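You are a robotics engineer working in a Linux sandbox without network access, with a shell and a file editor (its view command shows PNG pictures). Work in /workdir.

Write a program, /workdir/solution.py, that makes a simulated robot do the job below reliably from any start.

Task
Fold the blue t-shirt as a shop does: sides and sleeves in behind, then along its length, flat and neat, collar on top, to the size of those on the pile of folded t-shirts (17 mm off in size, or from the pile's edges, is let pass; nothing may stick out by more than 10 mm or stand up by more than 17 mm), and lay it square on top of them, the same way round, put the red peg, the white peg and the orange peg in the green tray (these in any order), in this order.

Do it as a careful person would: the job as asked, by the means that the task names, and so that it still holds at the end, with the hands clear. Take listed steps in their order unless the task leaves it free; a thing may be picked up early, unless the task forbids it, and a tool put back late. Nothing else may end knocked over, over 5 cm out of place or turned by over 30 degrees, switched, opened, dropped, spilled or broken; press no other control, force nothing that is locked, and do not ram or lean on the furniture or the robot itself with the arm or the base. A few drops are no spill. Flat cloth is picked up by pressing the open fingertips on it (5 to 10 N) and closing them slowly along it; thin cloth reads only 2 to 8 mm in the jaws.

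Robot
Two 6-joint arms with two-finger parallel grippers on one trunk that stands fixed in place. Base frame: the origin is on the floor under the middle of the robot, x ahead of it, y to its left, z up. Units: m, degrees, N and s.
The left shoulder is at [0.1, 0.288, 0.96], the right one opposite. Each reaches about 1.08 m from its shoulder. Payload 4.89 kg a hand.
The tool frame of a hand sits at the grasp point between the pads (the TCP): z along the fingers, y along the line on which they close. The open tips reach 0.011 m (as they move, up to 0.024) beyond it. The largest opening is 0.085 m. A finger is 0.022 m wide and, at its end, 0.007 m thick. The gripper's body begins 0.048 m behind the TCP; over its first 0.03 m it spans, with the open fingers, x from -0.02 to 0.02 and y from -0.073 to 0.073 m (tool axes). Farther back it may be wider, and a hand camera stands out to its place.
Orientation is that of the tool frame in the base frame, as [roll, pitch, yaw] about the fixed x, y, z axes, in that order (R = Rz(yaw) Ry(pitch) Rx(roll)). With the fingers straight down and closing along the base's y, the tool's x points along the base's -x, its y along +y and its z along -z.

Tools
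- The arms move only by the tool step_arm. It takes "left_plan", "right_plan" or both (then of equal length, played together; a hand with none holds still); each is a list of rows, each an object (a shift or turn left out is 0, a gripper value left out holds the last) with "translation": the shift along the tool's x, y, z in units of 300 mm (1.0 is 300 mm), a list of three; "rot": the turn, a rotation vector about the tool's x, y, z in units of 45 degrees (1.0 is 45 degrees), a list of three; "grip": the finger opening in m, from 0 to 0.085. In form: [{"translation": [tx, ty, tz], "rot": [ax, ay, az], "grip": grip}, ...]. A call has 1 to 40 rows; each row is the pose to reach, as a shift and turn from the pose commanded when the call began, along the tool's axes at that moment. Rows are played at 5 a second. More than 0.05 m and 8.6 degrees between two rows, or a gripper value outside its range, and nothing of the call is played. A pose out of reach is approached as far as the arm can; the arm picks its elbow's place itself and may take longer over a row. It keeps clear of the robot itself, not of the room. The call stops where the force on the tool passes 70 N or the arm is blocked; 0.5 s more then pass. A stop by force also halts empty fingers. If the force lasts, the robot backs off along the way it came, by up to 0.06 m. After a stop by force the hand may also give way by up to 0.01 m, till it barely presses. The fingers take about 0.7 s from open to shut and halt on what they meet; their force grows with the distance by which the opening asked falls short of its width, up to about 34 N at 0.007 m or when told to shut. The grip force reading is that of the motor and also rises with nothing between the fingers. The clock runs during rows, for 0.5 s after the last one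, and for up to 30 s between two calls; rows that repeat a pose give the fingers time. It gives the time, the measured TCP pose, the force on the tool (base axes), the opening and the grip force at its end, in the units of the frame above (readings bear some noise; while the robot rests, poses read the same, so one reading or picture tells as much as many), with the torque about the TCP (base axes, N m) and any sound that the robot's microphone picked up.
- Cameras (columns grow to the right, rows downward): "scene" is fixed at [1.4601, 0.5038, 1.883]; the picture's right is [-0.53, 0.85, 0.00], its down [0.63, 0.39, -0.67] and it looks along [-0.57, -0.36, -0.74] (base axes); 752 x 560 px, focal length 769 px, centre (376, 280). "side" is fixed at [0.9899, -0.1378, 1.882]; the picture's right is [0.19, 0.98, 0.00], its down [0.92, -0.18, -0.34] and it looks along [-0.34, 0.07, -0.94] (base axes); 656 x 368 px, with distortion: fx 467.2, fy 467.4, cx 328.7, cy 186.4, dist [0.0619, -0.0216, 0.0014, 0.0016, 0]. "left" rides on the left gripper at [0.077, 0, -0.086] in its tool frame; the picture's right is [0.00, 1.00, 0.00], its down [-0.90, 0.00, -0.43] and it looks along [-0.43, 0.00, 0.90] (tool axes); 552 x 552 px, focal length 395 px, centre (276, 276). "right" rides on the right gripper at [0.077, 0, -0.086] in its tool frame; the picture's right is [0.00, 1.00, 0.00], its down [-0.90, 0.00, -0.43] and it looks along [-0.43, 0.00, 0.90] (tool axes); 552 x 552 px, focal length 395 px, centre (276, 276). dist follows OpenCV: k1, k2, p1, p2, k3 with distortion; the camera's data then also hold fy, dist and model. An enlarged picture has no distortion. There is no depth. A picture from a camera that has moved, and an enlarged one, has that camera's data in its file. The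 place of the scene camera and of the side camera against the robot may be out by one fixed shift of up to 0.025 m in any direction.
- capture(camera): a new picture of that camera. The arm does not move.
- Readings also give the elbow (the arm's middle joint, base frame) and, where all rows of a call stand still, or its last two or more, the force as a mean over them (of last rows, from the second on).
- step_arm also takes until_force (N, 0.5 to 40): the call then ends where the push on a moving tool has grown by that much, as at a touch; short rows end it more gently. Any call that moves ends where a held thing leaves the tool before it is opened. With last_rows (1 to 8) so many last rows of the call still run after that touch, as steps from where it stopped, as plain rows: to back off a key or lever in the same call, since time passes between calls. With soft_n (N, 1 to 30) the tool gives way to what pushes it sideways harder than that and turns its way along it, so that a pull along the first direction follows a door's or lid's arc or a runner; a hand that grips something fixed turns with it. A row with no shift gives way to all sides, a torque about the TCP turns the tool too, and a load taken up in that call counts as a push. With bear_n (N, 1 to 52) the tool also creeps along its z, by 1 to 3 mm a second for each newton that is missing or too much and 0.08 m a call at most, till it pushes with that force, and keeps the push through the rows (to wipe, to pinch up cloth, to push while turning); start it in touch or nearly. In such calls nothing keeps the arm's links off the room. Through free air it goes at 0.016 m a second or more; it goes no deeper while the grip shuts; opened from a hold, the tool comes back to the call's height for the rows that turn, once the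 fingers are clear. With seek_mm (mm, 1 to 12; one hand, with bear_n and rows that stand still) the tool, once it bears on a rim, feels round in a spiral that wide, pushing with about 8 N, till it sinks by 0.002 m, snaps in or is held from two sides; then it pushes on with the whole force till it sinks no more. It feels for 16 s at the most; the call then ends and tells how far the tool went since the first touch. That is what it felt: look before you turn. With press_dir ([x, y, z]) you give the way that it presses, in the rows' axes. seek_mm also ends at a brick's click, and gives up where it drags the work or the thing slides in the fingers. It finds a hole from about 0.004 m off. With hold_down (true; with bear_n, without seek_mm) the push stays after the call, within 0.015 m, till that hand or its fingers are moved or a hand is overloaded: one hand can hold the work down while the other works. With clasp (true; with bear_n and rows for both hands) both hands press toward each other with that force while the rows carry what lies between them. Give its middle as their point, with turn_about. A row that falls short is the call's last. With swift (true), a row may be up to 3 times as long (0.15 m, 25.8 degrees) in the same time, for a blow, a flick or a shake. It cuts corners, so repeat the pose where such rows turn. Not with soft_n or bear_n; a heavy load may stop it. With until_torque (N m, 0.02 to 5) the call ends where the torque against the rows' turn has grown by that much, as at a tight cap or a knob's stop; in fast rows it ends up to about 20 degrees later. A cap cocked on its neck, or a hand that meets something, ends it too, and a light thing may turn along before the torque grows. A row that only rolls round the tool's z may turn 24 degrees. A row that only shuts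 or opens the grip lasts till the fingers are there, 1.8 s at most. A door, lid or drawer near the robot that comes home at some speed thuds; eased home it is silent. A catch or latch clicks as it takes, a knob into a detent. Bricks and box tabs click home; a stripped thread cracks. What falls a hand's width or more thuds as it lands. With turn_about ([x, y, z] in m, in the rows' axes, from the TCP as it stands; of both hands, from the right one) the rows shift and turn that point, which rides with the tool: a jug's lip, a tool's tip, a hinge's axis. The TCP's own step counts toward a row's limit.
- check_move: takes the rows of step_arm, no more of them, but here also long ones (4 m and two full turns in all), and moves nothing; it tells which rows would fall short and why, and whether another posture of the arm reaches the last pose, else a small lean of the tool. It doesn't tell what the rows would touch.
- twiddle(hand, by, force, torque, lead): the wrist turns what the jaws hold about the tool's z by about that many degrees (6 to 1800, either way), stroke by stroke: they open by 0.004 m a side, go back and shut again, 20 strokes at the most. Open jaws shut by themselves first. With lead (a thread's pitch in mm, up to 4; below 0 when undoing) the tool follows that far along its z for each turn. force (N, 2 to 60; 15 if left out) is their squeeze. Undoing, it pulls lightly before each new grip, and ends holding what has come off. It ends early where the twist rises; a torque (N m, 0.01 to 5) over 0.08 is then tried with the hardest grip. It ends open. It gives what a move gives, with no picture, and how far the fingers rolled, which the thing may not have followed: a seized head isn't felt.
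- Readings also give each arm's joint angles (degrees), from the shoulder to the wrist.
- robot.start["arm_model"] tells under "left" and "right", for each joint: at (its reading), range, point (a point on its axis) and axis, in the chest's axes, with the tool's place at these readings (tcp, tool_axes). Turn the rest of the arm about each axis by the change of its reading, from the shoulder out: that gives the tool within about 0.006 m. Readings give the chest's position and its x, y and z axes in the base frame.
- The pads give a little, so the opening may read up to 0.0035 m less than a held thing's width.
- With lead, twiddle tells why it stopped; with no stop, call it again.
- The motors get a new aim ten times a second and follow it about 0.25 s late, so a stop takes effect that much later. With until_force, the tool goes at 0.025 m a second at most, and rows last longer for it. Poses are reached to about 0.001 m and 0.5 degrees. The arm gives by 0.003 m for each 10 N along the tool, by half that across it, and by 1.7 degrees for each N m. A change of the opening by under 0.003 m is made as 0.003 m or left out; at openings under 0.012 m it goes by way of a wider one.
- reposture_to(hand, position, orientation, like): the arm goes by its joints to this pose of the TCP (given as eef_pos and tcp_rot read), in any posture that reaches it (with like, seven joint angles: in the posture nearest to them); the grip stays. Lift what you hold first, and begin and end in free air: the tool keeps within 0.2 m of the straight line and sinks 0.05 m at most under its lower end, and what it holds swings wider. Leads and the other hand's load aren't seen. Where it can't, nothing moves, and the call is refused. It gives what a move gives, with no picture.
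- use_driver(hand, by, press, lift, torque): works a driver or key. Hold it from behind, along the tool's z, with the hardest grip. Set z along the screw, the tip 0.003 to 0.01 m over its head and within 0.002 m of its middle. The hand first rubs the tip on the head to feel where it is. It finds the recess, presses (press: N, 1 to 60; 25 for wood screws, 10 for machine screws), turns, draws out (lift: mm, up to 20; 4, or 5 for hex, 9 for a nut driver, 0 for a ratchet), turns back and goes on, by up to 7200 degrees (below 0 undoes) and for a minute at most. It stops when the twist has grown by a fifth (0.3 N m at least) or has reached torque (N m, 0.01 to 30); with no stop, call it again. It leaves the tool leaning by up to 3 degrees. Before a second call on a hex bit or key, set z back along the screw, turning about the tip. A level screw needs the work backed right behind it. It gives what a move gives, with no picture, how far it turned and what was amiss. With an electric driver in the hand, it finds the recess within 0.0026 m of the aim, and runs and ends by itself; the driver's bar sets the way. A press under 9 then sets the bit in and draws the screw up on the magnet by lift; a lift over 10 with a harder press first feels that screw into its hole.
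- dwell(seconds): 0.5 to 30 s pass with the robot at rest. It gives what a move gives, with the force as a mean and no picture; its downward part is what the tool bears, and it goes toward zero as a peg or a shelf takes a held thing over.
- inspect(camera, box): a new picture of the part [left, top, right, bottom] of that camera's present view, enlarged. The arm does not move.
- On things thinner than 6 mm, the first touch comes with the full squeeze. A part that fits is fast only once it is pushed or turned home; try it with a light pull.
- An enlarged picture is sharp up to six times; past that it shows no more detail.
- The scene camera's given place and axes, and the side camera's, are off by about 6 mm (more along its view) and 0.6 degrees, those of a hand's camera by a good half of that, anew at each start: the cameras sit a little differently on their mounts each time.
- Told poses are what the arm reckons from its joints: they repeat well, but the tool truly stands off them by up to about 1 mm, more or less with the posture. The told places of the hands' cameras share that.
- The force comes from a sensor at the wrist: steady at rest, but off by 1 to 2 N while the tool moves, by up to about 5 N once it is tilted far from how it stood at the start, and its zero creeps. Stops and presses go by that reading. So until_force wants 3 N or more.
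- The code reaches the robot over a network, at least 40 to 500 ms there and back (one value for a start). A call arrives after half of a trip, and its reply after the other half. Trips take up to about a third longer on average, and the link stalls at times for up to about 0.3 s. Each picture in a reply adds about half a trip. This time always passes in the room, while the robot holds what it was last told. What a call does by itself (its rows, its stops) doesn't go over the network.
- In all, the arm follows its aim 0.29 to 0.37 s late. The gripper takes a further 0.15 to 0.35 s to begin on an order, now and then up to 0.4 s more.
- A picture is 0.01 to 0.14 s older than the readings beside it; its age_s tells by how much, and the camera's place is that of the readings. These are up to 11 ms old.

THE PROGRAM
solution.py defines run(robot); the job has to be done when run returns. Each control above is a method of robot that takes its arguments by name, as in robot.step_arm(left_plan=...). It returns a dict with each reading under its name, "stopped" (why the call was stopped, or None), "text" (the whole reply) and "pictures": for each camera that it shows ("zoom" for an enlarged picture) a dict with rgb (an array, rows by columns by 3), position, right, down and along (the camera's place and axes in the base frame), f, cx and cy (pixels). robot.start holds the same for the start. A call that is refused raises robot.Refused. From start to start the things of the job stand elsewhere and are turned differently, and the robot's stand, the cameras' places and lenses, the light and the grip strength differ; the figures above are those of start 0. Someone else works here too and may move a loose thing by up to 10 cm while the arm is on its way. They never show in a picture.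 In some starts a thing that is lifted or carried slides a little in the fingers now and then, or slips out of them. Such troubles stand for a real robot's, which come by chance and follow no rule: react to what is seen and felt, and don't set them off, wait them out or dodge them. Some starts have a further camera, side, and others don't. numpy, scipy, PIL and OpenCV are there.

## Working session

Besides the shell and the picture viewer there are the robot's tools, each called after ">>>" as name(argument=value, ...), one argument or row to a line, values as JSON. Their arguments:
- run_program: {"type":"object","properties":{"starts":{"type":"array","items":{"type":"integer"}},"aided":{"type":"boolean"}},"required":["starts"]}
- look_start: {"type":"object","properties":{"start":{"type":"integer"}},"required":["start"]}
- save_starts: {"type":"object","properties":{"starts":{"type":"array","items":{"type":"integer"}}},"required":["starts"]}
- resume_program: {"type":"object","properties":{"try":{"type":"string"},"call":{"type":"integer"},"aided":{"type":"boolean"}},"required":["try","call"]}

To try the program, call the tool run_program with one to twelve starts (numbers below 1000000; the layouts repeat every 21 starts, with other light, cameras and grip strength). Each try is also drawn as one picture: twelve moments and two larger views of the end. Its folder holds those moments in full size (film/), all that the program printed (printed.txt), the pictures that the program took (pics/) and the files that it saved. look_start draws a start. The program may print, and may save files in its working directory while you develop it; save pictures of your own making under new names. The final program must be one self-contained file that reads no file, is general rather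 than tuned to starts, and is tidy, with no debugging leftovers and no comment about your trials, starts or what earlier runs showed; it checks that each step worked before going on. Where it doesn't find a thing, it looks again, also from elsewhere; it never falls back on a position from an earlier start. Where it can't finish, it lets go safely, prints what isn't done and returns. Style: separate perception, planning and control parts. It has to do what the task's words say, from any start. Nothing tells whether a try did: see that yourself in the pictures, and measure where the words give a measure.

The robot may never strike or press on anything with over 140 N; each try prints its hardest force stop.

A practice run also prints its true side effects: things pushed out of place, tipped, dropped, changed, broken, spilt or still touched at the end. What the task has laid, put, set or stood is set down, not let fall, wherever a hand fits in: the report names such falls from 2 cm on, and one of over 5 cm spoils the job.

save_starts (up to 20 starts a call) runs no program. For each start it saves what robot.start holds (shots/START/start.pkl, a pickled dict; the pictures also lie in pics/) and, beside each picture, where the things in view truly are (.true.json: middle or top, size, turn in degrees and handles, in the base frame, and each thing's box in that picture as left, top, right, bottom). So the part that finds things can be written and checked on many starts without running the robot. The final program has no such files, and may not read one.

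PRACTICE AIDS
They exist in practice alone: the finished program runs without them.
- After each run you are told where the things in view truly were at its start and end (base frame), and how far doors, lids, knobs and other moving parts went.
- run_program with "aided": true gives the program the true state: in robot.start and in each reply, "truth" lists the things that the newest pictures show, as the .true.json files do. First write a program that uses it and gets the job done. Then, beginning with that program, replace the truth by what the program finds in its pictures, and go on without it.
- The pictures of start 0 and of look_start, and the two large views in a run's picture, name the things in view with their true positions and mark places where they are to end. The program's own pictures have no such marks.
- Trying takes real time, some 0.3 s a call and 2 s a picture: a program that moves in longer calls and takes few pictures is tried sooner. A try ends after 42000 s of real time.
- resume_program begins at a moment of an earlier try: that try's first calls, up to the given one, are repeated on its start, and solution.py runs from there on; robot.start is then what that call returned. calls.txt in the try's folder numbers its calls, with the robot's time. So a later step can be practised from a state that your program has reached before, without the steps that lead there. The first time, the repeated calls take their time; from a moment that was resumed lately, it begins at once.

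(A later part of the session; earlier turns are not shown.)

```bash
cd /workdir && wc -l src/* && cat build.sh
```

```text
  140 src/a_geo.py
  393 src/b_see.py
  140 src/c_plan.py
  114 src/d_arm.py
  188 src/e_table.py
  267 src/f_shirt.py
 1242 total
#!/bin/bash
# build.sh dev/xN.py
cd /workdir; cat src/*.py dev/z_dev.py "$@" > solution.py; python -m py_compile solution.py
```

```bash
cd /workdir && cat src/a_geo.py src/b_see.py
```

```text
"""Folds a t-shirt onto a pile of folded ones and puts three pegs into a tray."""
import cv2
import numpy as np
from scipy import interpolate, ndimage, optimize
from scipy.spatial.transform import Rotation


class Trouble(Exception):
    """A step did not work."""


# ---------------------------------------------------------------------------
# Geometry and arm model
#
# A pose is [x, y, z, yaw, lean_x, lean_y], placed at the ends of the pads.  At
# yaw 0 and no lean the fingers point down and close along y, with the camera
# towards the robot.  The lean is the level direction in which the fingers are
# swung, times the angle.
# ---------------------------------------------------------------------------

HANDS = ("left", "right")
OTHER = {"left": "right", "right": "left"}
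SIDE = {"left": 1, "right": -1}
SHOULDER = {hand: np.array([0.06, 0.42 * SIDE[hand], 0.96]) for hand in HANDS}
PAD_END = 0.02
WRIST_OFFSET, WRIST_LINK, TOOL_LENGTH, ARM_LENGTH = 0.134, 0.1, 0.242 + PAD_END, 0.812
CAMERA_PLACE = np.array([0.077, 0.0, -0.086 - PAD_END])
SIGHT_PITCH = 12
DOWN = np.diag([-1.0, 1.0, -1.0])


def wrap(angle, period=360):
    return (angle + period / 2) % period - period / 2


def unit(angle):
    return np.array([np.cos(np.radians(angle)), np.sin(np.radians(angle))])


def heading(vector):
    return np.degrees(np.arctan2(vector[1], vector[0]))


def norm(vector):
    return float(np.linalg.norm(vector))


def turned(vector):
    """The rotation matrix of a rotation vector in degrees."""
    return cv2.Rodrigues(np.radians(np.asarray(vector, float)))[0]


def angle_between(first, second):
    return np.degrees(np.arccos(np.clip((np.sum(first * second) - 1) / 2, -1, 1)))


def pose(xy, z, yaw, lean=(0, 0)):
    return np.array([xy[0], xy[1], z, yaw, lean[0], lean[1]], float)


def shifted(q, xy=(0, 0), z=0.0):
    return q + pose(xy, z, 0)


def axes(q):
    return turned([q[5], -q[4], 0]) @ turned([0, 0, q[3]]) @ DOWN


def tcp(q):
    return q[:3] - PAD_END * axes(q)[:, 2]


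def pose_from_axes(place, matrix, yaw_near):
    fingers = matrix[:, 2]
    lean = np.degrees(np.arccos(np.clip(-fingers[2], -1, 1))) * unit(heading(fingers))
    upright = turned([-lean[1], lean[0], 0]) @ matrix @ DOWN
    return pose(place, place[2], yaw_near + wrap(heading(upright[:, 0]) - yaw_near), lean)


def outward(hand, point):
    return heading(np.asarray(point[:2]) - SHOULDER[hand][:2])


def reachable(hand, q, margin=0.0):
    matrix = axes(q)
    wrist = q[:3] - TOOL_LENGTH * matrix[:, 2] - SHOULDER[hand]
    offset = -SIDE[hand] * WRIST_OFFSET
    pan = np.arctan2(wrist[1], wrist[0]) - np.arcsin(np.clip(offset / norm(wrist[:2]), -1, 1))
    normal = np.array([-np.sin(pan), np.cos(pan), 0])
    link = np.cross(matrix[:, 2], normal)
    bend = norm(link)
    link /= bend
    roll = np.degrees(np.arctan2(matrix[:, 1] @ link, -matrix[:, 0] @ link))
    stretch = norm(wrist - WRIST_LINK * link - offset * normal)
    return 0.25 < stretch < ARM_LENGTH - margin and abs(roll) < 172 and bend > 0.34


def within_reach(hand, q):
    """The pose, leant outward as far as the arm needs to get there, or else drawn in."""
    away = unit(outward(hand, q))
    needed = 70 * away - q[4:]

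    def eased(share):
        return q + pose(-0.2 * max(share - 1, 0) * away, 0, 0, min(share, 1) * needed)

    if reachable(hand, q):
        return q
    low, high = 0.0, next((share for share in np.arange(0.1, 2, 0.1) if reachable(hand, eased(share))), 0.0)
    for _ in range(5):
        middle = (low + high) / 2
        low, high = (low, middle) if reachable(hand, eased(middle)) else (middle, high)
    return eased(high)


def tip_length(opening):
    """How far the fingertips reach beyond the TCP."""
    return np.interp(opening, [0, 0.012, 0.025, 0.04, 0.055, 0.07, 0.085],
                     [0.0237, 0.0242, 0.0237, 0.0223, 0.0198, 0.0159, 0.0108])


def tips_at(xy, z, yaw, lean=(0, 0), opening=0.0):
    """The pose with the middle of the fingertips over xy and their lowest edge at z."""
    q = pose(xy, z, yaw, lean)
    matrix = axes(q)
    q[:3] -= (tip_length(opening) - PAD_END) * matrix[:, 2]
    q[2] += 0.011 * abs(matrix[2, 0]) + (opening / 2 + 0.007) * abs(matrix[2, 1])
    return q


def look_pose(hand, target, distance, yaw):
    """The pose from which the camera sees the target clear of the fingers, as steeply as the arm allows."""
    away = unit(outward(hand, target))
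    for angle in range(0, 60, 2):
        swing = turned(angle * np.array([away[1], -away[0], 0]))
        matrix = swing @ axes(pose((0, 0), 0, yaw, -SIGHT_PITCH * unit(yaw)))
        place = np.asarray(target) + distance * swing[:, 2] - matrix @ CAMERA_PLACE
        q = pose_from_axes(place, matrix, yaw)
        if reachable(hand, q, 0.01):
            break
    return q


# ---------------------------------------------------------------------------
# Perception: pictures and outlines
# ---------------------------------------------------------------------------

WOOD_TINT = np.array([0.22, -0.65])


class View:
    """A hand camera's picture with its place in the base frame."""

    def __init__(self, picture, gains=1.0):
        self.rgb = np.clip(picture["rgb"] * gains, 0, 255).astype(np.uint8)
        self.place = np.array(picture["position"])
        self.axes = np.array([picture["right"], picture["down"], picture["along"]])
        self.focal = picture["f"]
        self.centre = np.array([picture["cx"], picture["cy"]])

    def project(self, points):
        local = (np.asarray(points) - self.place) @ self.axes.T
        return self.centre + self.focal * local[..., :2] / np.maximum(local[..., 2:], 1e-6)

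    def pixels(self):
        return np.dstack(np.indices(self.rgb.shape[:2])[::-1])

    def rays(self, pixels):
        flat = (np.asarray(pixels, float) - self.centre) / self.focal
        return np.concatenate([flat, np.ones_like(flat[..., :1])], -1) @ self.axes

    def on_plane(self, pixels, z):
        rays = self.rays(pixels)
        return (self.place + rays * (z - self.place[2]) / rays[..., 2:])[..., :2]

    def clear(self):
        """The pixels that the open fingers leave free."""
        across, down = np.moveaxis((self.pixels() - self.centre) / self.focal, -1, 0)
        return ~((np.abs(across) > 0.3) & (down > 0.12)) & (down < 0.66)


class Plan:
    """Views redrawn from above on a level plane; rows run along x, columns along y."""

    def __init__(self, views, centre, z, half=0.36, step=0.002):
        self.z, self.step = z, step
        self.corner = np.asarray(centre[:2]) - half
        shape = tuple((2 * np.ones(2) * half / step).astype(int))
        self.xy = self.corner + step * np.moveaxis(np.indices(shape), 0, -1)
        self.rgb, nearest = np.zeros(shape + (3,), np.uint8), np.full(shape, np.inf)
        for view in views:
            pixels = view.project(np.dstack([self.xy, np.full(shape, z)])).clip(-9, 9999).astype(np.float32)
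            seen = cv2.remap(view.clear().astype(np.uint8), pixels, None, cv2.INTER_NEAREST) > 0
            distance = np.where(seen, np.linalg.norm(self.xy - view.place[:2], axis=-1), np.inf)
            better = distance < nearest
            self.rgb[better] = cv2.remap(view.rgb, pixels, None, cv2.INTER_LINEAR,
                                         borderMode=cv2.BORDER_REPLICATE)[better]
            nearest[better] = distance[better]
        self.seen = np.isfinite(nearest)

    def sample(self, layer, points):
        cells = (np.asarray(points) - self.corner) / self.step
        return ndimage.map_coordinates(layer.astype(np.float32), np.moveaxis(cells, -1, 0), order=1, mode="nearest")

    def distance(self, mask):
        """Signed distance from the mask's outline, positive outside."""
        outside, inside = ndimage.distance_transform_edt(~mask), ndimage.distance_transform_edt(mask)
        return self.step * np.where(mask, 0.5 - inside, outside - 0.5)

    def area(self, mask):
        return mask.sum() * self.step ** 2

    def tidied(self, mask, operation, radius):
        width = 2 * max(1, round(radius / self.step)) + 1
        disc = cv2.getStructuringElement(cv2.MORPH_ELLIPSE, (width, width))
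        return cv2.morphologyEx(mask.astype(np.uint8), operation, disc) > 0


def channels(rgb):
    return np.moveaxis(cv2.GaussianBlur(rgb, (0, 0), 0.7).astype(np.float32), -1, 0)


def tints(rgb):
    """Redness and blueness against green, measured from those of wood, and the brightness; all logarithms."""
    red, green, blue = np.log(channels(rgb) + 2)
    return red - green - WOOD_TINT[0], blue - green - WOOD_TINT[1], green


def white_balance(pictures):
    """The gains that give the table top its usual tint in the pictures of one camera."""
    samples = np.vstack([np.dstack(tints(picture["rgb"])[:2])[::4, ::4].reshape(-1, 2) for picture in pictures])
    cast = np.zeros(2)
    for width in (0.2, 0.15, 0.12, 0.1, 0.08, 0.08, 0.08):
        weights = np.exp(-np.sum(((samples - cast) / width) ** 2, axis=1)) + 1e-12
        cast = weights @ samples / weights.sum()
    return np.exp([-cast[0], 0, -cast[1]])


def largest(mask):
    labels, count = ndimage.label(mask)
    if count == 0:
        return mask
    return labels == 1 + np.argmax(np.bincount(labels.ravel())[1:])


def is_blue(rgb):
    red, green, blue = channels(rgb)
    return (blue > 1.25 * red + 4) & (blue > 1.03 * green + 2)


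def colour_mask(plan, colour):
    """Orange is told from wood by its hue, which a sheen does not change."""
    redness, blueness, light = tints(plan.rgb)
    wood = plan.seen & (np.hypot(redness, blueness) < 0.15)
    light = light - np.median(light[wood] if wood.any() else light)
    red, green, blue = channels(plan.rgb)
    hue, strong = (green - blue) / np.maximum(red - blue, 1), red - blue > 0.4 * red + 4
    clipped = red > 0.96 * red.max()
    return plan.seen & {
        "wood": (np.abs(redness) < 0.15) & (redness + blueness < 0.14) & (blueness > -0.4) & (light > -1.2),
        "red": (redness > 0.55) & (blueness > -0.3),
        "orange": strong & (hue > 0.23) & (hue < np.where(clipped, 0.6, 0.48)) & (light > -1),
        "green": (redness < -0.3) & (blueness < 0.5),
        "white": (blueness > 0.3) & (np.abs(redness + 0.18) < 0.2) & (light > -0.1)}[colour]


class Frame:
    """Axes on the table: an origin, the heading of `down`, and the side to which `across` points."""

    def __init__(self, origin, angle, side=1):
        self.origin, self.angle, self.side = np.asarray(origin[:2], float), angle, side
        self.down, self.across = unit(angle), side * unit(angle + 90)

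    def place(self, points):
        return self.origin + np.asarray(points) @ np.array([self.across, self.down])

    def local(self, points):
        return (np.asarray(points) - self.origin) @ np.array([self.across, self.down]).T


class Box(Frame):
    """A rectangle lying level: its middle, the heading of its length, and [width, length]."""

    def __init__(self, centre, angle, size):
        super().__init__(centre, angle)
        self.size = np.asarray(size, float)

    @classmethod
    def around(cls, points):
        centre, size, angle = cv2.minAreaRect(np.float32(points) * 1000)
        angle += 90 * (size[1] > size[0])
        return cls(np.array(centre) / 1000, wrap(angle, 180), np.sort(size) / 1000)

    def moved(self, centre, angle=None):
        return Box(centre, self.angle if angle is None else angle, self.size)

    def corners(self):
        return self.place(np.array([[1, -1], [1, 1], [-1, 1], [-1, -1]]) * self.size / 2)

    def gap(self, points):
        """How far points lie outside; negative inside."""
        beyond = np.abs(self.local(points)) - self.size / 2
        return np.linalg.norm(np.maximum(beyond, 0), axis=-1) + np.minimum(beyond.max(-1), 0)

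    def low(self):
        return self.corners().min(0)

    def high(self):
        return self.corners().max(0)


def outline(corners, side=1, spacing=0.006):
    """Points along a line of corners, with their outward normals; side -1 mirrors them."""
    points, normals = [], []
    for start, end in zip(np.array(corners[:-1]), np.array(corners[1:])):
        count = max(1, round(norm(end - start) / spacing))
        along = (end - start) / norm(end - start)
        points += [start + (end - start) * (k + 0.5) / count for k in range(count)]
        normals += [(along[1], -along[0])] * count
    return np.hstack([points, normals]) * [side, 1, side, 1]


def mirrored(half):
    return np.vstack([outline(half), outline(half, -1)])


def match_outline(plan, layer, model, sides, angles, margin):
    """The frame in which the layer is most raised just inside the model outline, and by how much."""
    nearest_seen = ndimage.distance_transform_edt(~plan.seen, return_distances=False, return_indices=True)
    coarse = cv2.GaussianBlur(layer.astype(np.float32)[tuple(nearest_seen)], (0, 0), margin / 2 / plan.step)[::2, ::2]
    step, middle = 2 * plan.step, model[:, :2].mean(0)
    radius = int((np.linalg.norm(model[:, :2] - middle, axis=1).max() + margin) / step) + 2
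    best = (None, -np.inf)
    for side in sides:
        for angle in angles:
            frame = Frame((0, 0), angle, side)
            kernel = np.zeros((2 * radius + 1,) * 2, np.float32)
            for sign in (1, -1):
                cells = frame.place(model[:, :2] - middle - sign * margin * model[:, 2:]) / step
                np.add.at(kernel, tuple(np.round(cells).astype(int).T + radius), sign / len(model))
            score = cv2.filter2D(coarse, -1, kernel, borderType=cv2.BORDER_REPLICATE)
            cell = np.array(np.unravel_index(np.argmax(score), score.shape))
            if score.max() > best[1]:
                best = (Frame(plan.corner + step * cell - frame.place(middle), angle, side), score.max())
    return best


def fit_outline(plan, mask, model, sides=(1,), angles=range(0, 360, 4)):
    """The frame in which the model outline best follows the mask's, and the share of it that does."""
    frame, distance = match_outline(plan, mask, model, sides, angles, 0.008)[0], plan.distance(mask)

    def adjusted(change):
        return Frame(frame.origin + change[:2], frame.angle + 300 * change[2], frame.side)

    def misses(change):
        return plan.sample(distance, adjusted(change - 1).place(model[:, :2]))

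    change = optimize.least_squares(misses, np.ones(3), loss="cauchy", f_scale=0.004, x_scale=0.01, diff_step=5e-4).x
    return adjusted(change - 1), float(np.mean(np.abs(misses(change)) < 0.008))


# ---------------------------------------------------------------------------
# Perception: the table and the rigid things on it
# ---------------------------------------------------------------------------

PEG_SIZE, PEG_HEIGHT = (0.019, 0.096), 0.016
TRAY_SIZE, TRAY_HEIGHT = (0.11, 0.15), 0.035
PILE_SIZE, PILE_HEIGHT = (0.189, 0.229), 0.042
BASKET_SIZE, BASKET_HEIGHT = (0.24, 0.29), 0.07


def find_table(plan):
    """The table top, whose edges run along x and y."""
    wood = colour_mask(plan, "wood") - 0.35 * plan.seen - 0.05
    spans = [slice(None), slice(None)]
    for axis in (1, 0, 1, 0):
        sums = np.r_[0, np.cumsum(np.moveaxis(wood, axis, 0)[:, spans[1 - axis]].sum(1))]
        end = np.argmax(sums - np.minimum.accumulate(sums))
        spans[axis] = slice(np.argmin(sums[:end + 1]), end)
    low, high = (plan.corner + plan.step * (np.array([getattr(span, end) for span in spans]) - 0.5)
                 for end in ("start", "stop"))
    return Box((low + high) / 2, 90, high - low)


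def find_patch(plan, mask):
    """The middle of the mask's largest patch, or None if it is no more than a speck."""
    mask = largest(plan.tidied(plan.tidied(mask, cv2.MORPH_OPEN, 0.004), cv2.MORPH_CLOSE, 0.02))
    return plan.xy[mask].mean(0) if plan.area(mask) > 0.006 else None


def find_box(plan, mask, size, slack):
    """The patch of the mask that is nearest to a rectangle of that size, and how far off it is in slacks."""
    labels, _ = ndimage.label(ndimage.binary_fill_holes(mask))
    best = (None, 1.0)
    for label in 1 + np.flatnonzero(np.bincount(labels.ravel())[1:] * plan.step ** 2 > 0.3 * np.prod(size)):
        box = Box.around(plan.xy[labels == label])
        miss = norm((box.size - size) / slack)
        if miss < best[1]:
            best = (box, miss)
    return best


def find_tray(plan, allowed):
    return find_box(plan, plan.tidied(colour_mask(plan, "green") & allowed, cv2.MORPH_CLOSE, 0.005), TRAY_SIZE, 0.04)


def find_peg(plan, allowed, colour):
    mask = plan.tidied(colour_mask(plan, colour) & allowed, cv2.MORPH_CLOSE, 0.004)
    return find_box(plan, plan.tidied(mask, cv2.MORPH_OPEN, 0.002), PEG_SIZE, np.array([0.016, 0.03]))


def folded_half(width, length):
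    """Half the outline of a folded t-shirt, from its neck."""
    return [(0, 0.013), (0.052, 0), (width / 2, 0.016), (width / 2, length), (0, length)]


def find_pile(plan, allowed, topped=False):
    """The pile, with or without the blue t-shirt on it; the box's `down` points away from the collar."""
    mask = (colour_mask(plan, "red") | topped & is_blue(plan.rgb)) & allowed
    mask = ndimage.binary_fill_holes(largest(plan.tidied(mask, cv2.MORPH_CLOSE, 0.004)))
    if plan.area(mask) < 0.4 * np.prod(PILE_SIZE):
        return None, 1.0
    frame, share = fit_outline(plan, mask, mirrored(folded_half(0.178, 0.216)))
    box = Box(frame.place([0, 0.103]), frame.angle % 360, PILE_SIZE)
    return (box if share > 0.6 else None), 1 - share


def find_basket(plan, allowed):
    """The basket, which is redder and rougher than the table."""
    redness, _, light = tints(plan.rgb)
    blur = 0.003 / plan.step
    roughness = ndimage.gaussian_filter(np.abs(light - ndimage.gaussian_filter(light, blur)), blur)
    wicker = (np.clip(redness, 0, 0.15) + np.clip(3 * roughness, 0, 0.15)) * allowed
    width, length = BASKET_SIZE
    half = [(0, 0), (width / 2 - 0.015, 0), (width / 2, 0.015), (width / 2, length - 0.015),
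            (width / 2 - 0.015, length), (0, length)]
    frame, contrast = match_outline(plan, wicker, mirrored(half), (1,), range(-90, 90, 2), 0.006)
    return (Box(frame.place([0, length / 2]), frame.angle, BASKET_SIZE) if contrast > 0.07 else None), 1 - contrast


# ---------------------------------------------------------------------------
# Perception: the t-shirt
# ---------------------------------------------------------------------------

class Cut:
    """The outline of one half of the t-shirt as (across, down) from the middle of its top."""
    NECK = np.array([0.0, 0.015])
    COLLAR = np.array([0.055, 0.0])
    SHOULDER = np.array([0.132, 0.045])
    CUFF_TOP = np.array([0.245, 0.115])
    CUFF_LOW = np.array([0.19, 0.195])
    ARMPIT = np.array([0.155, 0.178])
    HEM = np.array([0.155, 0.42])
    HEM_MIDDLE = np.array([0.0, 0.42])
    HALF = [NECK, COLLAR, SHOULDER, CUFF_TOP, CUFF_LOW, ARMPIT, HEM, HEM_MIDDLE]


DIAGONAL = np.vstack([outline(Cut.HALF[:6] + [(Cut.ARMPIT + Cut.HEM) / 2]), outline(Cut.HALF[:3], -1)])
SPREAD = np.vstack([outline(Cut.HALF), outline(Cut.HALF[:2] + [(0.09, 0.02)], -1),
                    outline([(0.09, Cut.HEM[1]), Cut.HEM_MIDDLE], -1)])


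class Cloth:
    """The t-shirt as it lies in a plan."""

    def __init__(self, plan):
        self.plan, self.frame, self.share = plan, None, 0.0
        self.blue = plan.tidied(is_blue(plan.rgb) & plan.seen, cv2.MORPH_OPEN, 0.002)
        self.mask = ndimage.binary_fill_holes(largest(self.blue))
        self.points = plan.xy[self.mask]
        self.whole = not (ndimage.binary_dilation(self.mask, iterations=3) & ~ndimage.binary_erosion(plan.seen)).any()

    def fit(self, model, sides=(1, -1), angles=range(0, 360, 4)):
        self.frame, self.share = fit_outline(self.plan, self.mask, model, sides, angles)
        log('   fit', self.frame.origin, round(self.frame.angle, 1), self.frame.side, round(self.share, 2))  #dev
        return self.share

    def tip(self, direction):
        """The end of the cloth that reaches farthest that way, and the heading from it into the cloth."""
        reach = self.points @ direction
        distance = np.linalg.norm(self.points - self.points[np.argmax(reach)], axis=1)
        end = self.points[(reach > reach.max() - 0.004) & (distance < 0.015)].mean(0)
        near = self.points[np.linalg.norm(self.points - end, axis=1) < 0.035]
        return end, heading(near.mean(0) - end)

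    def edge(self, through, direction, width=0.012):
        """Where a line leaves the cloth; all in the fitted frame."""
        direction = np.asarray(direction) / norm(direction)
        local = self.frame.local(self.points) - through
        band = local[np.abs(local @ [direction[1], -direction[0]]) < width] @ direction
        if len(band) < 20:
            raise Trouble("the t-shirt does not lie as expected")
        return through + direction * (np.sort(band)[-int(width / self.plan.step)] + self.plan.step / 2)

    def shows_print(self):
        inner = self.plan.tidied(self.mask, cv2.MORPH_ERODE, 0.01)
        light = self.plan.rgb.max(-1)
        printed = inner & ~self.blue & (light > 0.7 * np.median(light[self.mask]))
        return self.plan.area(self.plan.tidied(printed, cv2.MORPH_OPEN, 0.002)) > 0.0005


def hanging_mask(view):
    """The t-shirt in a view from the side, where it may be too dark to look blue."""
    red, green, blue = channels(view.rgb)
    dark = (green < 0.45 * np.percentile(green, 75)) & (blue > 1.08 * red) & (blue > green)
    mask = (is_blue(view.rgb) | dark) & view.clear()
    return ndimage.binary_fill_holes(largest(ndimage.binary_opening(mask, iterations=2)))


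def lowest_point(views):
    """The lowest tip of the hanging t-shirt and the level way from it into the cloth above; None if it is not seen.

    The lowest plane through both cameras that touches the cloth does so at the same point in both pictures.
    """
    masks = [hanging_mask(view) for view in views]
    if min(mask.sum() for mask in masks) < 500:
        return None
    base = views[1].place - views[0].place
    ahead = np.cross(base, [0, 0, 1])
    up = np.cross(ahead, base)
    sights = []
    for view, mask in zip(views, masks):
        rays = view.rays(view.pixels()[mask])
        sights.append(rays[np.argsort(rays @ up / np.abs(rays @ ahead))[:12]].mean(0))
    depths = np.linalg.lstsq(np.stack([sights[0], -sights[1]], 1), base, rcond=None)[0]
    first, second = (view.place + depth * sight for view, depth, sight in zip(views, depths, sights))
    if norm(first - second) > 0.012 or not 0.12 < depths.min() <= depths.max() < 0.55:
        return None
    tip, span = (first + second) / 2, np.arange(-0.04, 0.041, 0.002)
    offsets = np.stack(np.meshgrid(span, span, [0.02]), -1).reshape(-1, 3)
    offsets = offsets[np.linalg.norm(offsets, axis=1) < 0.045]
    for view, mask in zip(views, masks):
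        offsets = offsets[ndimage.map_coordinates(mask, view.project(tip + offsets).T[::-1], order=0)]
    return tip, offsets[:, :2].sum(0) / max(len(offsets), 1)
```

```bash
cd /workdir && cat src/c_plan.py src/d_arm.py
```

```text
# ---------------------------------------------------------------------------
# Planning
# ---------------------------------------------------------------------------

OPEN = 0.085


def rest_pose(hand):
    return pose([0.48, 0.55 * SIDE[hand]], 1.05, 20 * SIDE[hand])


def level_pose(hand, xy, z, yaw, opening, least=0, spare=0):
    """Both fingertips on one level, leaning along the yaw as little as the reach allows; None if out of reach.

    The lean is less where it brings the camera down, unless there is room to spare under it.
    """
    sign = np.sign(least) or np.sign(unit(yaw) @ unit(outward(hand, xy)))
    for tilt in range(abs(least), (27 if sign > 0 else 37) + spare, 2):
        q = tips_at(xy, z, yaw, sign * tilt * unit(yaw), opening)
        if reachable(hand, q, 0.004) and reachable(hand, shifted(q, z=0.03), 0.001):
            return q
    return None


def pinch_pose(hand, xy, z, closing, yaw_near, opening, least=0):
    """The pose that closes along a heading, or as nearly so as the reach allows."""
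    for off in sorted(range(-90, 90, 5), key=abs):
        q = level_pose(hand, xy, z, yaw_near + wrap(closing + off - 90 - yaw_near, 180), opening, least)
        if q is not None:
            if off: log('   pinch off', hand, off, xy, least)  #dev
            return q
    raise Trouble("a part of the t-shirt lies out of reach")


def hang_pose(hand, point, lean=None):
    """A hand that points away from its shoulder, the flatter the higher it is."""
    away = outward(hand, point)
    return pose(point, point[2], away, (lean or np.interp(point[2], [0.9, 1.35], [30, 70])) * unit(away))


def side_look_pose(hand, target, turn):
    """A view of a hanging tip from a little above."""
    away = outward(hand, target) - SIDE[hand] * turn
    q = pose((0, 0), 0, away, 56 * unit(away))
    q[:3] = target - np.r_[0.3 * unit(away), -0.075] - axes(q) @ CAMERA_PLACE
    return q


def catch_pose(hand, tip, inward):
    """Nearly level fingers round a hanging tip, pointing along the cloth if it spreads to one side."""
    away = outward(hand, tip)
    turn = SIDE[hand] * wrap(away - heading(inward)) if norm(inward) > 0.012 else 0
    away -= SIDE[hand] * np.clip(turn, -15, 50)
    q = pose(tip[:2] + inward * min(1, 0.008 / (norm(inward) + 1e-6)), tip[2] + 0.018, away, 70 * unit(away))
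    q[:3] += 0.016 * axes(q)[:, 2]
    return q


def pair(x, y, z, half, lean, edgewise):
    """Both hands side by side, holding a sheet that hangs across the robot; edgewise, their pads lie in it."""
    poses = {}
    for hand in HANDS:
        across = y + SIDE[hand] * half
        farthest = SHOULDER[hand][0] + np.sqrt(1.06 ** 2 - (across - SHOULDER[hand][1]) ** 2)
        point = np.array([min(x, farthest), across, z])
        poses[hand] = pose(point, z, 90 * SIDE[hand], (lean, 0)) if edgewise else hang_pose(hand, point, lean)
    return poses


def arc(start, end, z, yaw, lean):
    """Poses that turn a flap over from the start pose to a point, ending at that height, yaw and lean."""
    way = end - start[:2]
    return [pose(start[:2] + way * (1 - unit(180 * share)[0]) / 2,
                 start[2] + (z - start[2]) * share + 0.45 * norm(way) * unit(180 * share)[1],
                 start[3] + (yaw - start[3]) * share, start[4:] + (lean - start[4:]) * share ** 1.5)
            for share in (0.11, 0.28, 0.5, 0.72, 0.86, 1)]


def through(*stations):
    return {hand: [station[hand] for station in stations] for hand in stations[0]}


def by_side(points):
    return dict(zip(HANDS, sorted(points, key=lambda point: -point[1])))


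def transfer_poses(hand, start, goal, z, opening):
    """Upright poses that take a rod from one box to another, with the least roll of the wrist; None if too far."""
    yaws = [outward(hand, box.origin) + wrap(box.angle - outward(hand, box.origin), 180) for box in (start, goal)]
    poses = [tips_at(box.origin, z, yaw, opening=opening) for box, yaw in zip((start, goal), yaws)]
    return poses if all(reachable(hand, shifted(q, z=0.07), 0.004) and reachable(hand, q, 0.004) for q in poses) else None


def blended(boxes, spacing=0.04):
    """Boxes at short steps along a route of boxes."""
    route = [boxes[0]]
    for goal in boxes[1:]:
        start = route[-1]
        way, turn = goal.origin - start.origin, wrap(goal.angle - start.angle)
        count = int(max(norm(way) / spacing, abs(turn) / 10)) + 1
        route += [start.moved(start.origin + way * k / count, start.angle + turn * k / count)
                  for k in range(1, count + 1)]
    return route


def drag_poses(hand, boxes, z, yaw):
    """Poses of open fingertips that ride on the middle of a box along its route; None if out of reach."""
    route = blended(boxes)
    poses = [level_pose(hand, box.origin, z, yaw + box.angle - route[0].angle, OPEN) for box in route]
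    return None if any(q is None for q in poses) else poses


def rim_poses(hand, boxes, z):
    """Poses that hold a box by its left wall along its route, all with the same lean; None if out of reach."""
    for lean in range(10, 50, 3):
        poses = [tips_at(box.place([box.size[0] / 2 - 0.005, -0.06]), z, box.angle, lean * unit(box.angle))
                 for box in blended(boxes)]
        if all(reachable(hand, q, 0.004) and reachable(hand, shifted(q, z=0.05)) for q in poses):
            return poses
    return None


def push_poses(hand, start, goal, direction, reach, z, lean, spare, lead=0.025):
    """Poses of open fingertips that steer a box to its goal by a face `reach` behind its middle; None if too far.

    The box moves the way it is pushed, `direction` from its own heading, so its route is a smooth curve.
    """
    length = norm(goal.origin - start.origin)
    first, last = (length * unit(box.angle + direction) for box in (start, goal))
    shares = np.linspace(0, 1, int(length / 0.03) + 3)
    curve = interpolate.CubicHermiteSpline([0, 1], [start.origin, goal.origin], [first, last])
    steps = [(curve(0) - lead * first / length, heading(first))]
    steps += [(curve(share), heading(first) + wrap(heading(curve(share, 1)) - heading(first))) for share in shares]
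    flip = 180 * round((outward(hand, start.origin) - (steps[0][1] + steps[-1][1]) / 2) / 180)
    sign = 1 if flip % 360 == 0 else -1
    poses = [level_pose(hand, middle - (reach + 0.011) * unit(angle), z, angle + flip, OPEN, sign * lean, spare)
             for middle, angle in steps]
    return None if any(q is None for q in poses) else poses


# ---------------------------------------------------------------------------
# Control
# ---------------------------------------------------------------------------

CREEP, SLOW, STEADY, QUICK = (0.005, 2), (0.02, 5), (0.045, 8), (0.09, 20)
ARM_GIVE = 0.0003


class Arms:
    """Both arms with their cameras, moved through waypoints; a pace is the most metres and degrees in a row."""

    def __init__(self, robot):
        self.robot, self.reply = robot, robot.start
        self.q = {hand: self.measured(hand, outward(hand, robot.start[hand + "_eef_pos"])) for hand in HANDS}
        self.gains = dict.fromkeys(HANDS, 1.0)
        self.asked = dict.fromkeys(HANDS, OPEN)

    def measured(self, hand, yaw_near):
        matrix = Rotation.from_euler("xyz", self.reply[hand + "_tcp_rot"], degrees=True).as_matrix()
        return pose_from_axes(self.reply[hand + "_eef_pos"] + PAD_END * matrix[:, 2], matrix, yaw_near)

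    def opening(self, hand):
        return self.reply[hand + "_gripper_width"]

    def holds(self, hand):
        """Whether the hand was told to shut and has something between its fingers."""
        return self.asked[hand] == 0 and self.opening(hand) > 0.001

    def force(self, hand):
        return np.array(self.reply[hand + "_wrist_force"])

    def picture(self, hand):
        return self.robot.capture(camera=hand)["pictures"][hand]

    def look(self, hand):
        return View(self.picture(hand), self.gains[hand])

    def play(self, tracks, grip=None, **options):
        """Plays one pose a row for each hand; tells whether the rows ran to their end."""
        self.asked.update(grip or {})
        for first in range(0, len(next(iter(tracks.values()))), 40):
            rows = {hand: track[first:first + 40] for hand, track in tracks.items()}
            plans = {hand + "_plan": self.plan(hand, rows[hand], (grip or {}).get(hand)) for hand in rows}
            try:
                self.reply = self.robot.step_arm(**plans, **options)
            except self.robot.Refused as refusal:
                raise Trouble(f"a move was refused: {refusal}") from refusal
            reached = {hand: self.measured(hand, (rows[hand][-1][3] + self.q[hand][3]) / 2) for hand in rows}
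            complete = not self.reply["stopped"] and all(
                norm(q[:3] - rows[hand][-1][:3]) < 0.02 and angle_between(axes(q), axes(rows[hand][-1])) < 6
                for hand, q in reached.items())
            for hand in rows:
                self.q[hand] = np.array(rows[hand][-1]) if complete and "bear_n" not in options else reached[hand]
            if not complete:
                if not self.reply["stopped"]: log('   SHORT', self.reply["text"][:400])  #dev
                return False
        return True

    def plan(self, hand, track, opening):
        start, matrix = tcp(self.q[hand]), axes(self.q[hand])
        return [{"translation": (matrix.T @ (tcp(q) - start) / 0.3).tolist(),
                 "rot": (Rotation.from_matrix(matrix.T @ axes(q)).as_rotvec(degrees=True) / 45).tolist(),
                 **({} if opening is None else {"grip": float(opening)})} for q in track]

    def move(self, ways, pace=QUICK, grip=None, gentle=False, rest=0, **options):
        """Moves each named hand through its waypoints, all in step; tells whether they got there."""
        tracks, cost = {}, 1e-4
        for hand, way in ways.items():
            corners = np.vstack([self.q[hand], way])
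            where = np.linspace(0, len(corners) - 1, 10 * len(corners) - 9)
            dense = np.stack([np.interp(where, np.arange(len(corners)), column) for column in corners.T], 1)
            track = np.array([dense[0]] + [within_reach(hand, q) for q in dense[1:]])
            matrices = [axes(q) for q in track]
            turns = [angle_between(*pair) for pair in zip(matrices[:-1], matrices[1:])]
            steps = np.linalg.norm(np.diff([tcp(q) for q in track], axis=0), axis=1)
            tracks[hand], cost = track, np.maximum(cost, np.maximum(steps / pace[0], np.array(turns) / pace[1]))
        progress = np.r_[0, np.cumsum(cost)]
        count = int(np.ceil(progress[-1] * (1.7 if gentle else 1)))
        share = np.arange(1, count + 1) / count
        if gentle:
            share -= 0.7 * np.sin(2 * np.pi * share) / (2 * np.pi)
        share = np.r_[share, np.ones(rest)] * progress[-1]
        if pace[0] > STEADY[0]:
            options["swift"] = True
        return self.play({hand: np.stack([np.interp(share, progress, column) for column in track.T], 1)
                          for hand, track in tracks.items()}, grip, **options)

    def travel(self, goals, clear, grip=None):
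        """Goes to the goals by way of the height `clear` or above; hands close together part sideways."""
        def raised(poses):
            close = len(poses) == 2 and norm(poses["left"][:3] - poses["right"][:3]) < 0.22
            return {hand: shifted(q, [0, 0.12 * SIDE[hand] * close], max(clear - q[2], 0)) for hand, q in poses.items()}

        if not self.move(through(raised({hand: self.q[hand] for hand in goals}), raised(goals), goals), QUICK, grip):
            raise Trouble(f"an arm was stopped on its way: {self.reply['stopped']}")

    def grip(self, openings):
        self.play({hand: [self.q[hand]] for hand in openings}, openings)

    def lower(self, goals, force=10):
        """Goes slowly to the goals; tells whether nothing was in the way."""
        return self.move(goals, SLOW, until_force=force)

    def lift(self, hands, height, grip=None):
        self.move({hand: shifted(self.q[hand], z=height) for hand in hands}, STEADY, grip)

    def feel_height(self, hand, depth):
        """Lowers the hand till it touches; gives the height of its pose at the first touch."""
        free = self.force(hand)[2]
        if self.move({hand: shifted(self.q[hand], z=-depth)}, (0.003, 2), until_force=4):
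            raise Trouble("no surface was felt")
        return self.measured(hand, 0)[2] + 0.3 * ARM_GIVE * (self.force(hand)[2] - free)
```

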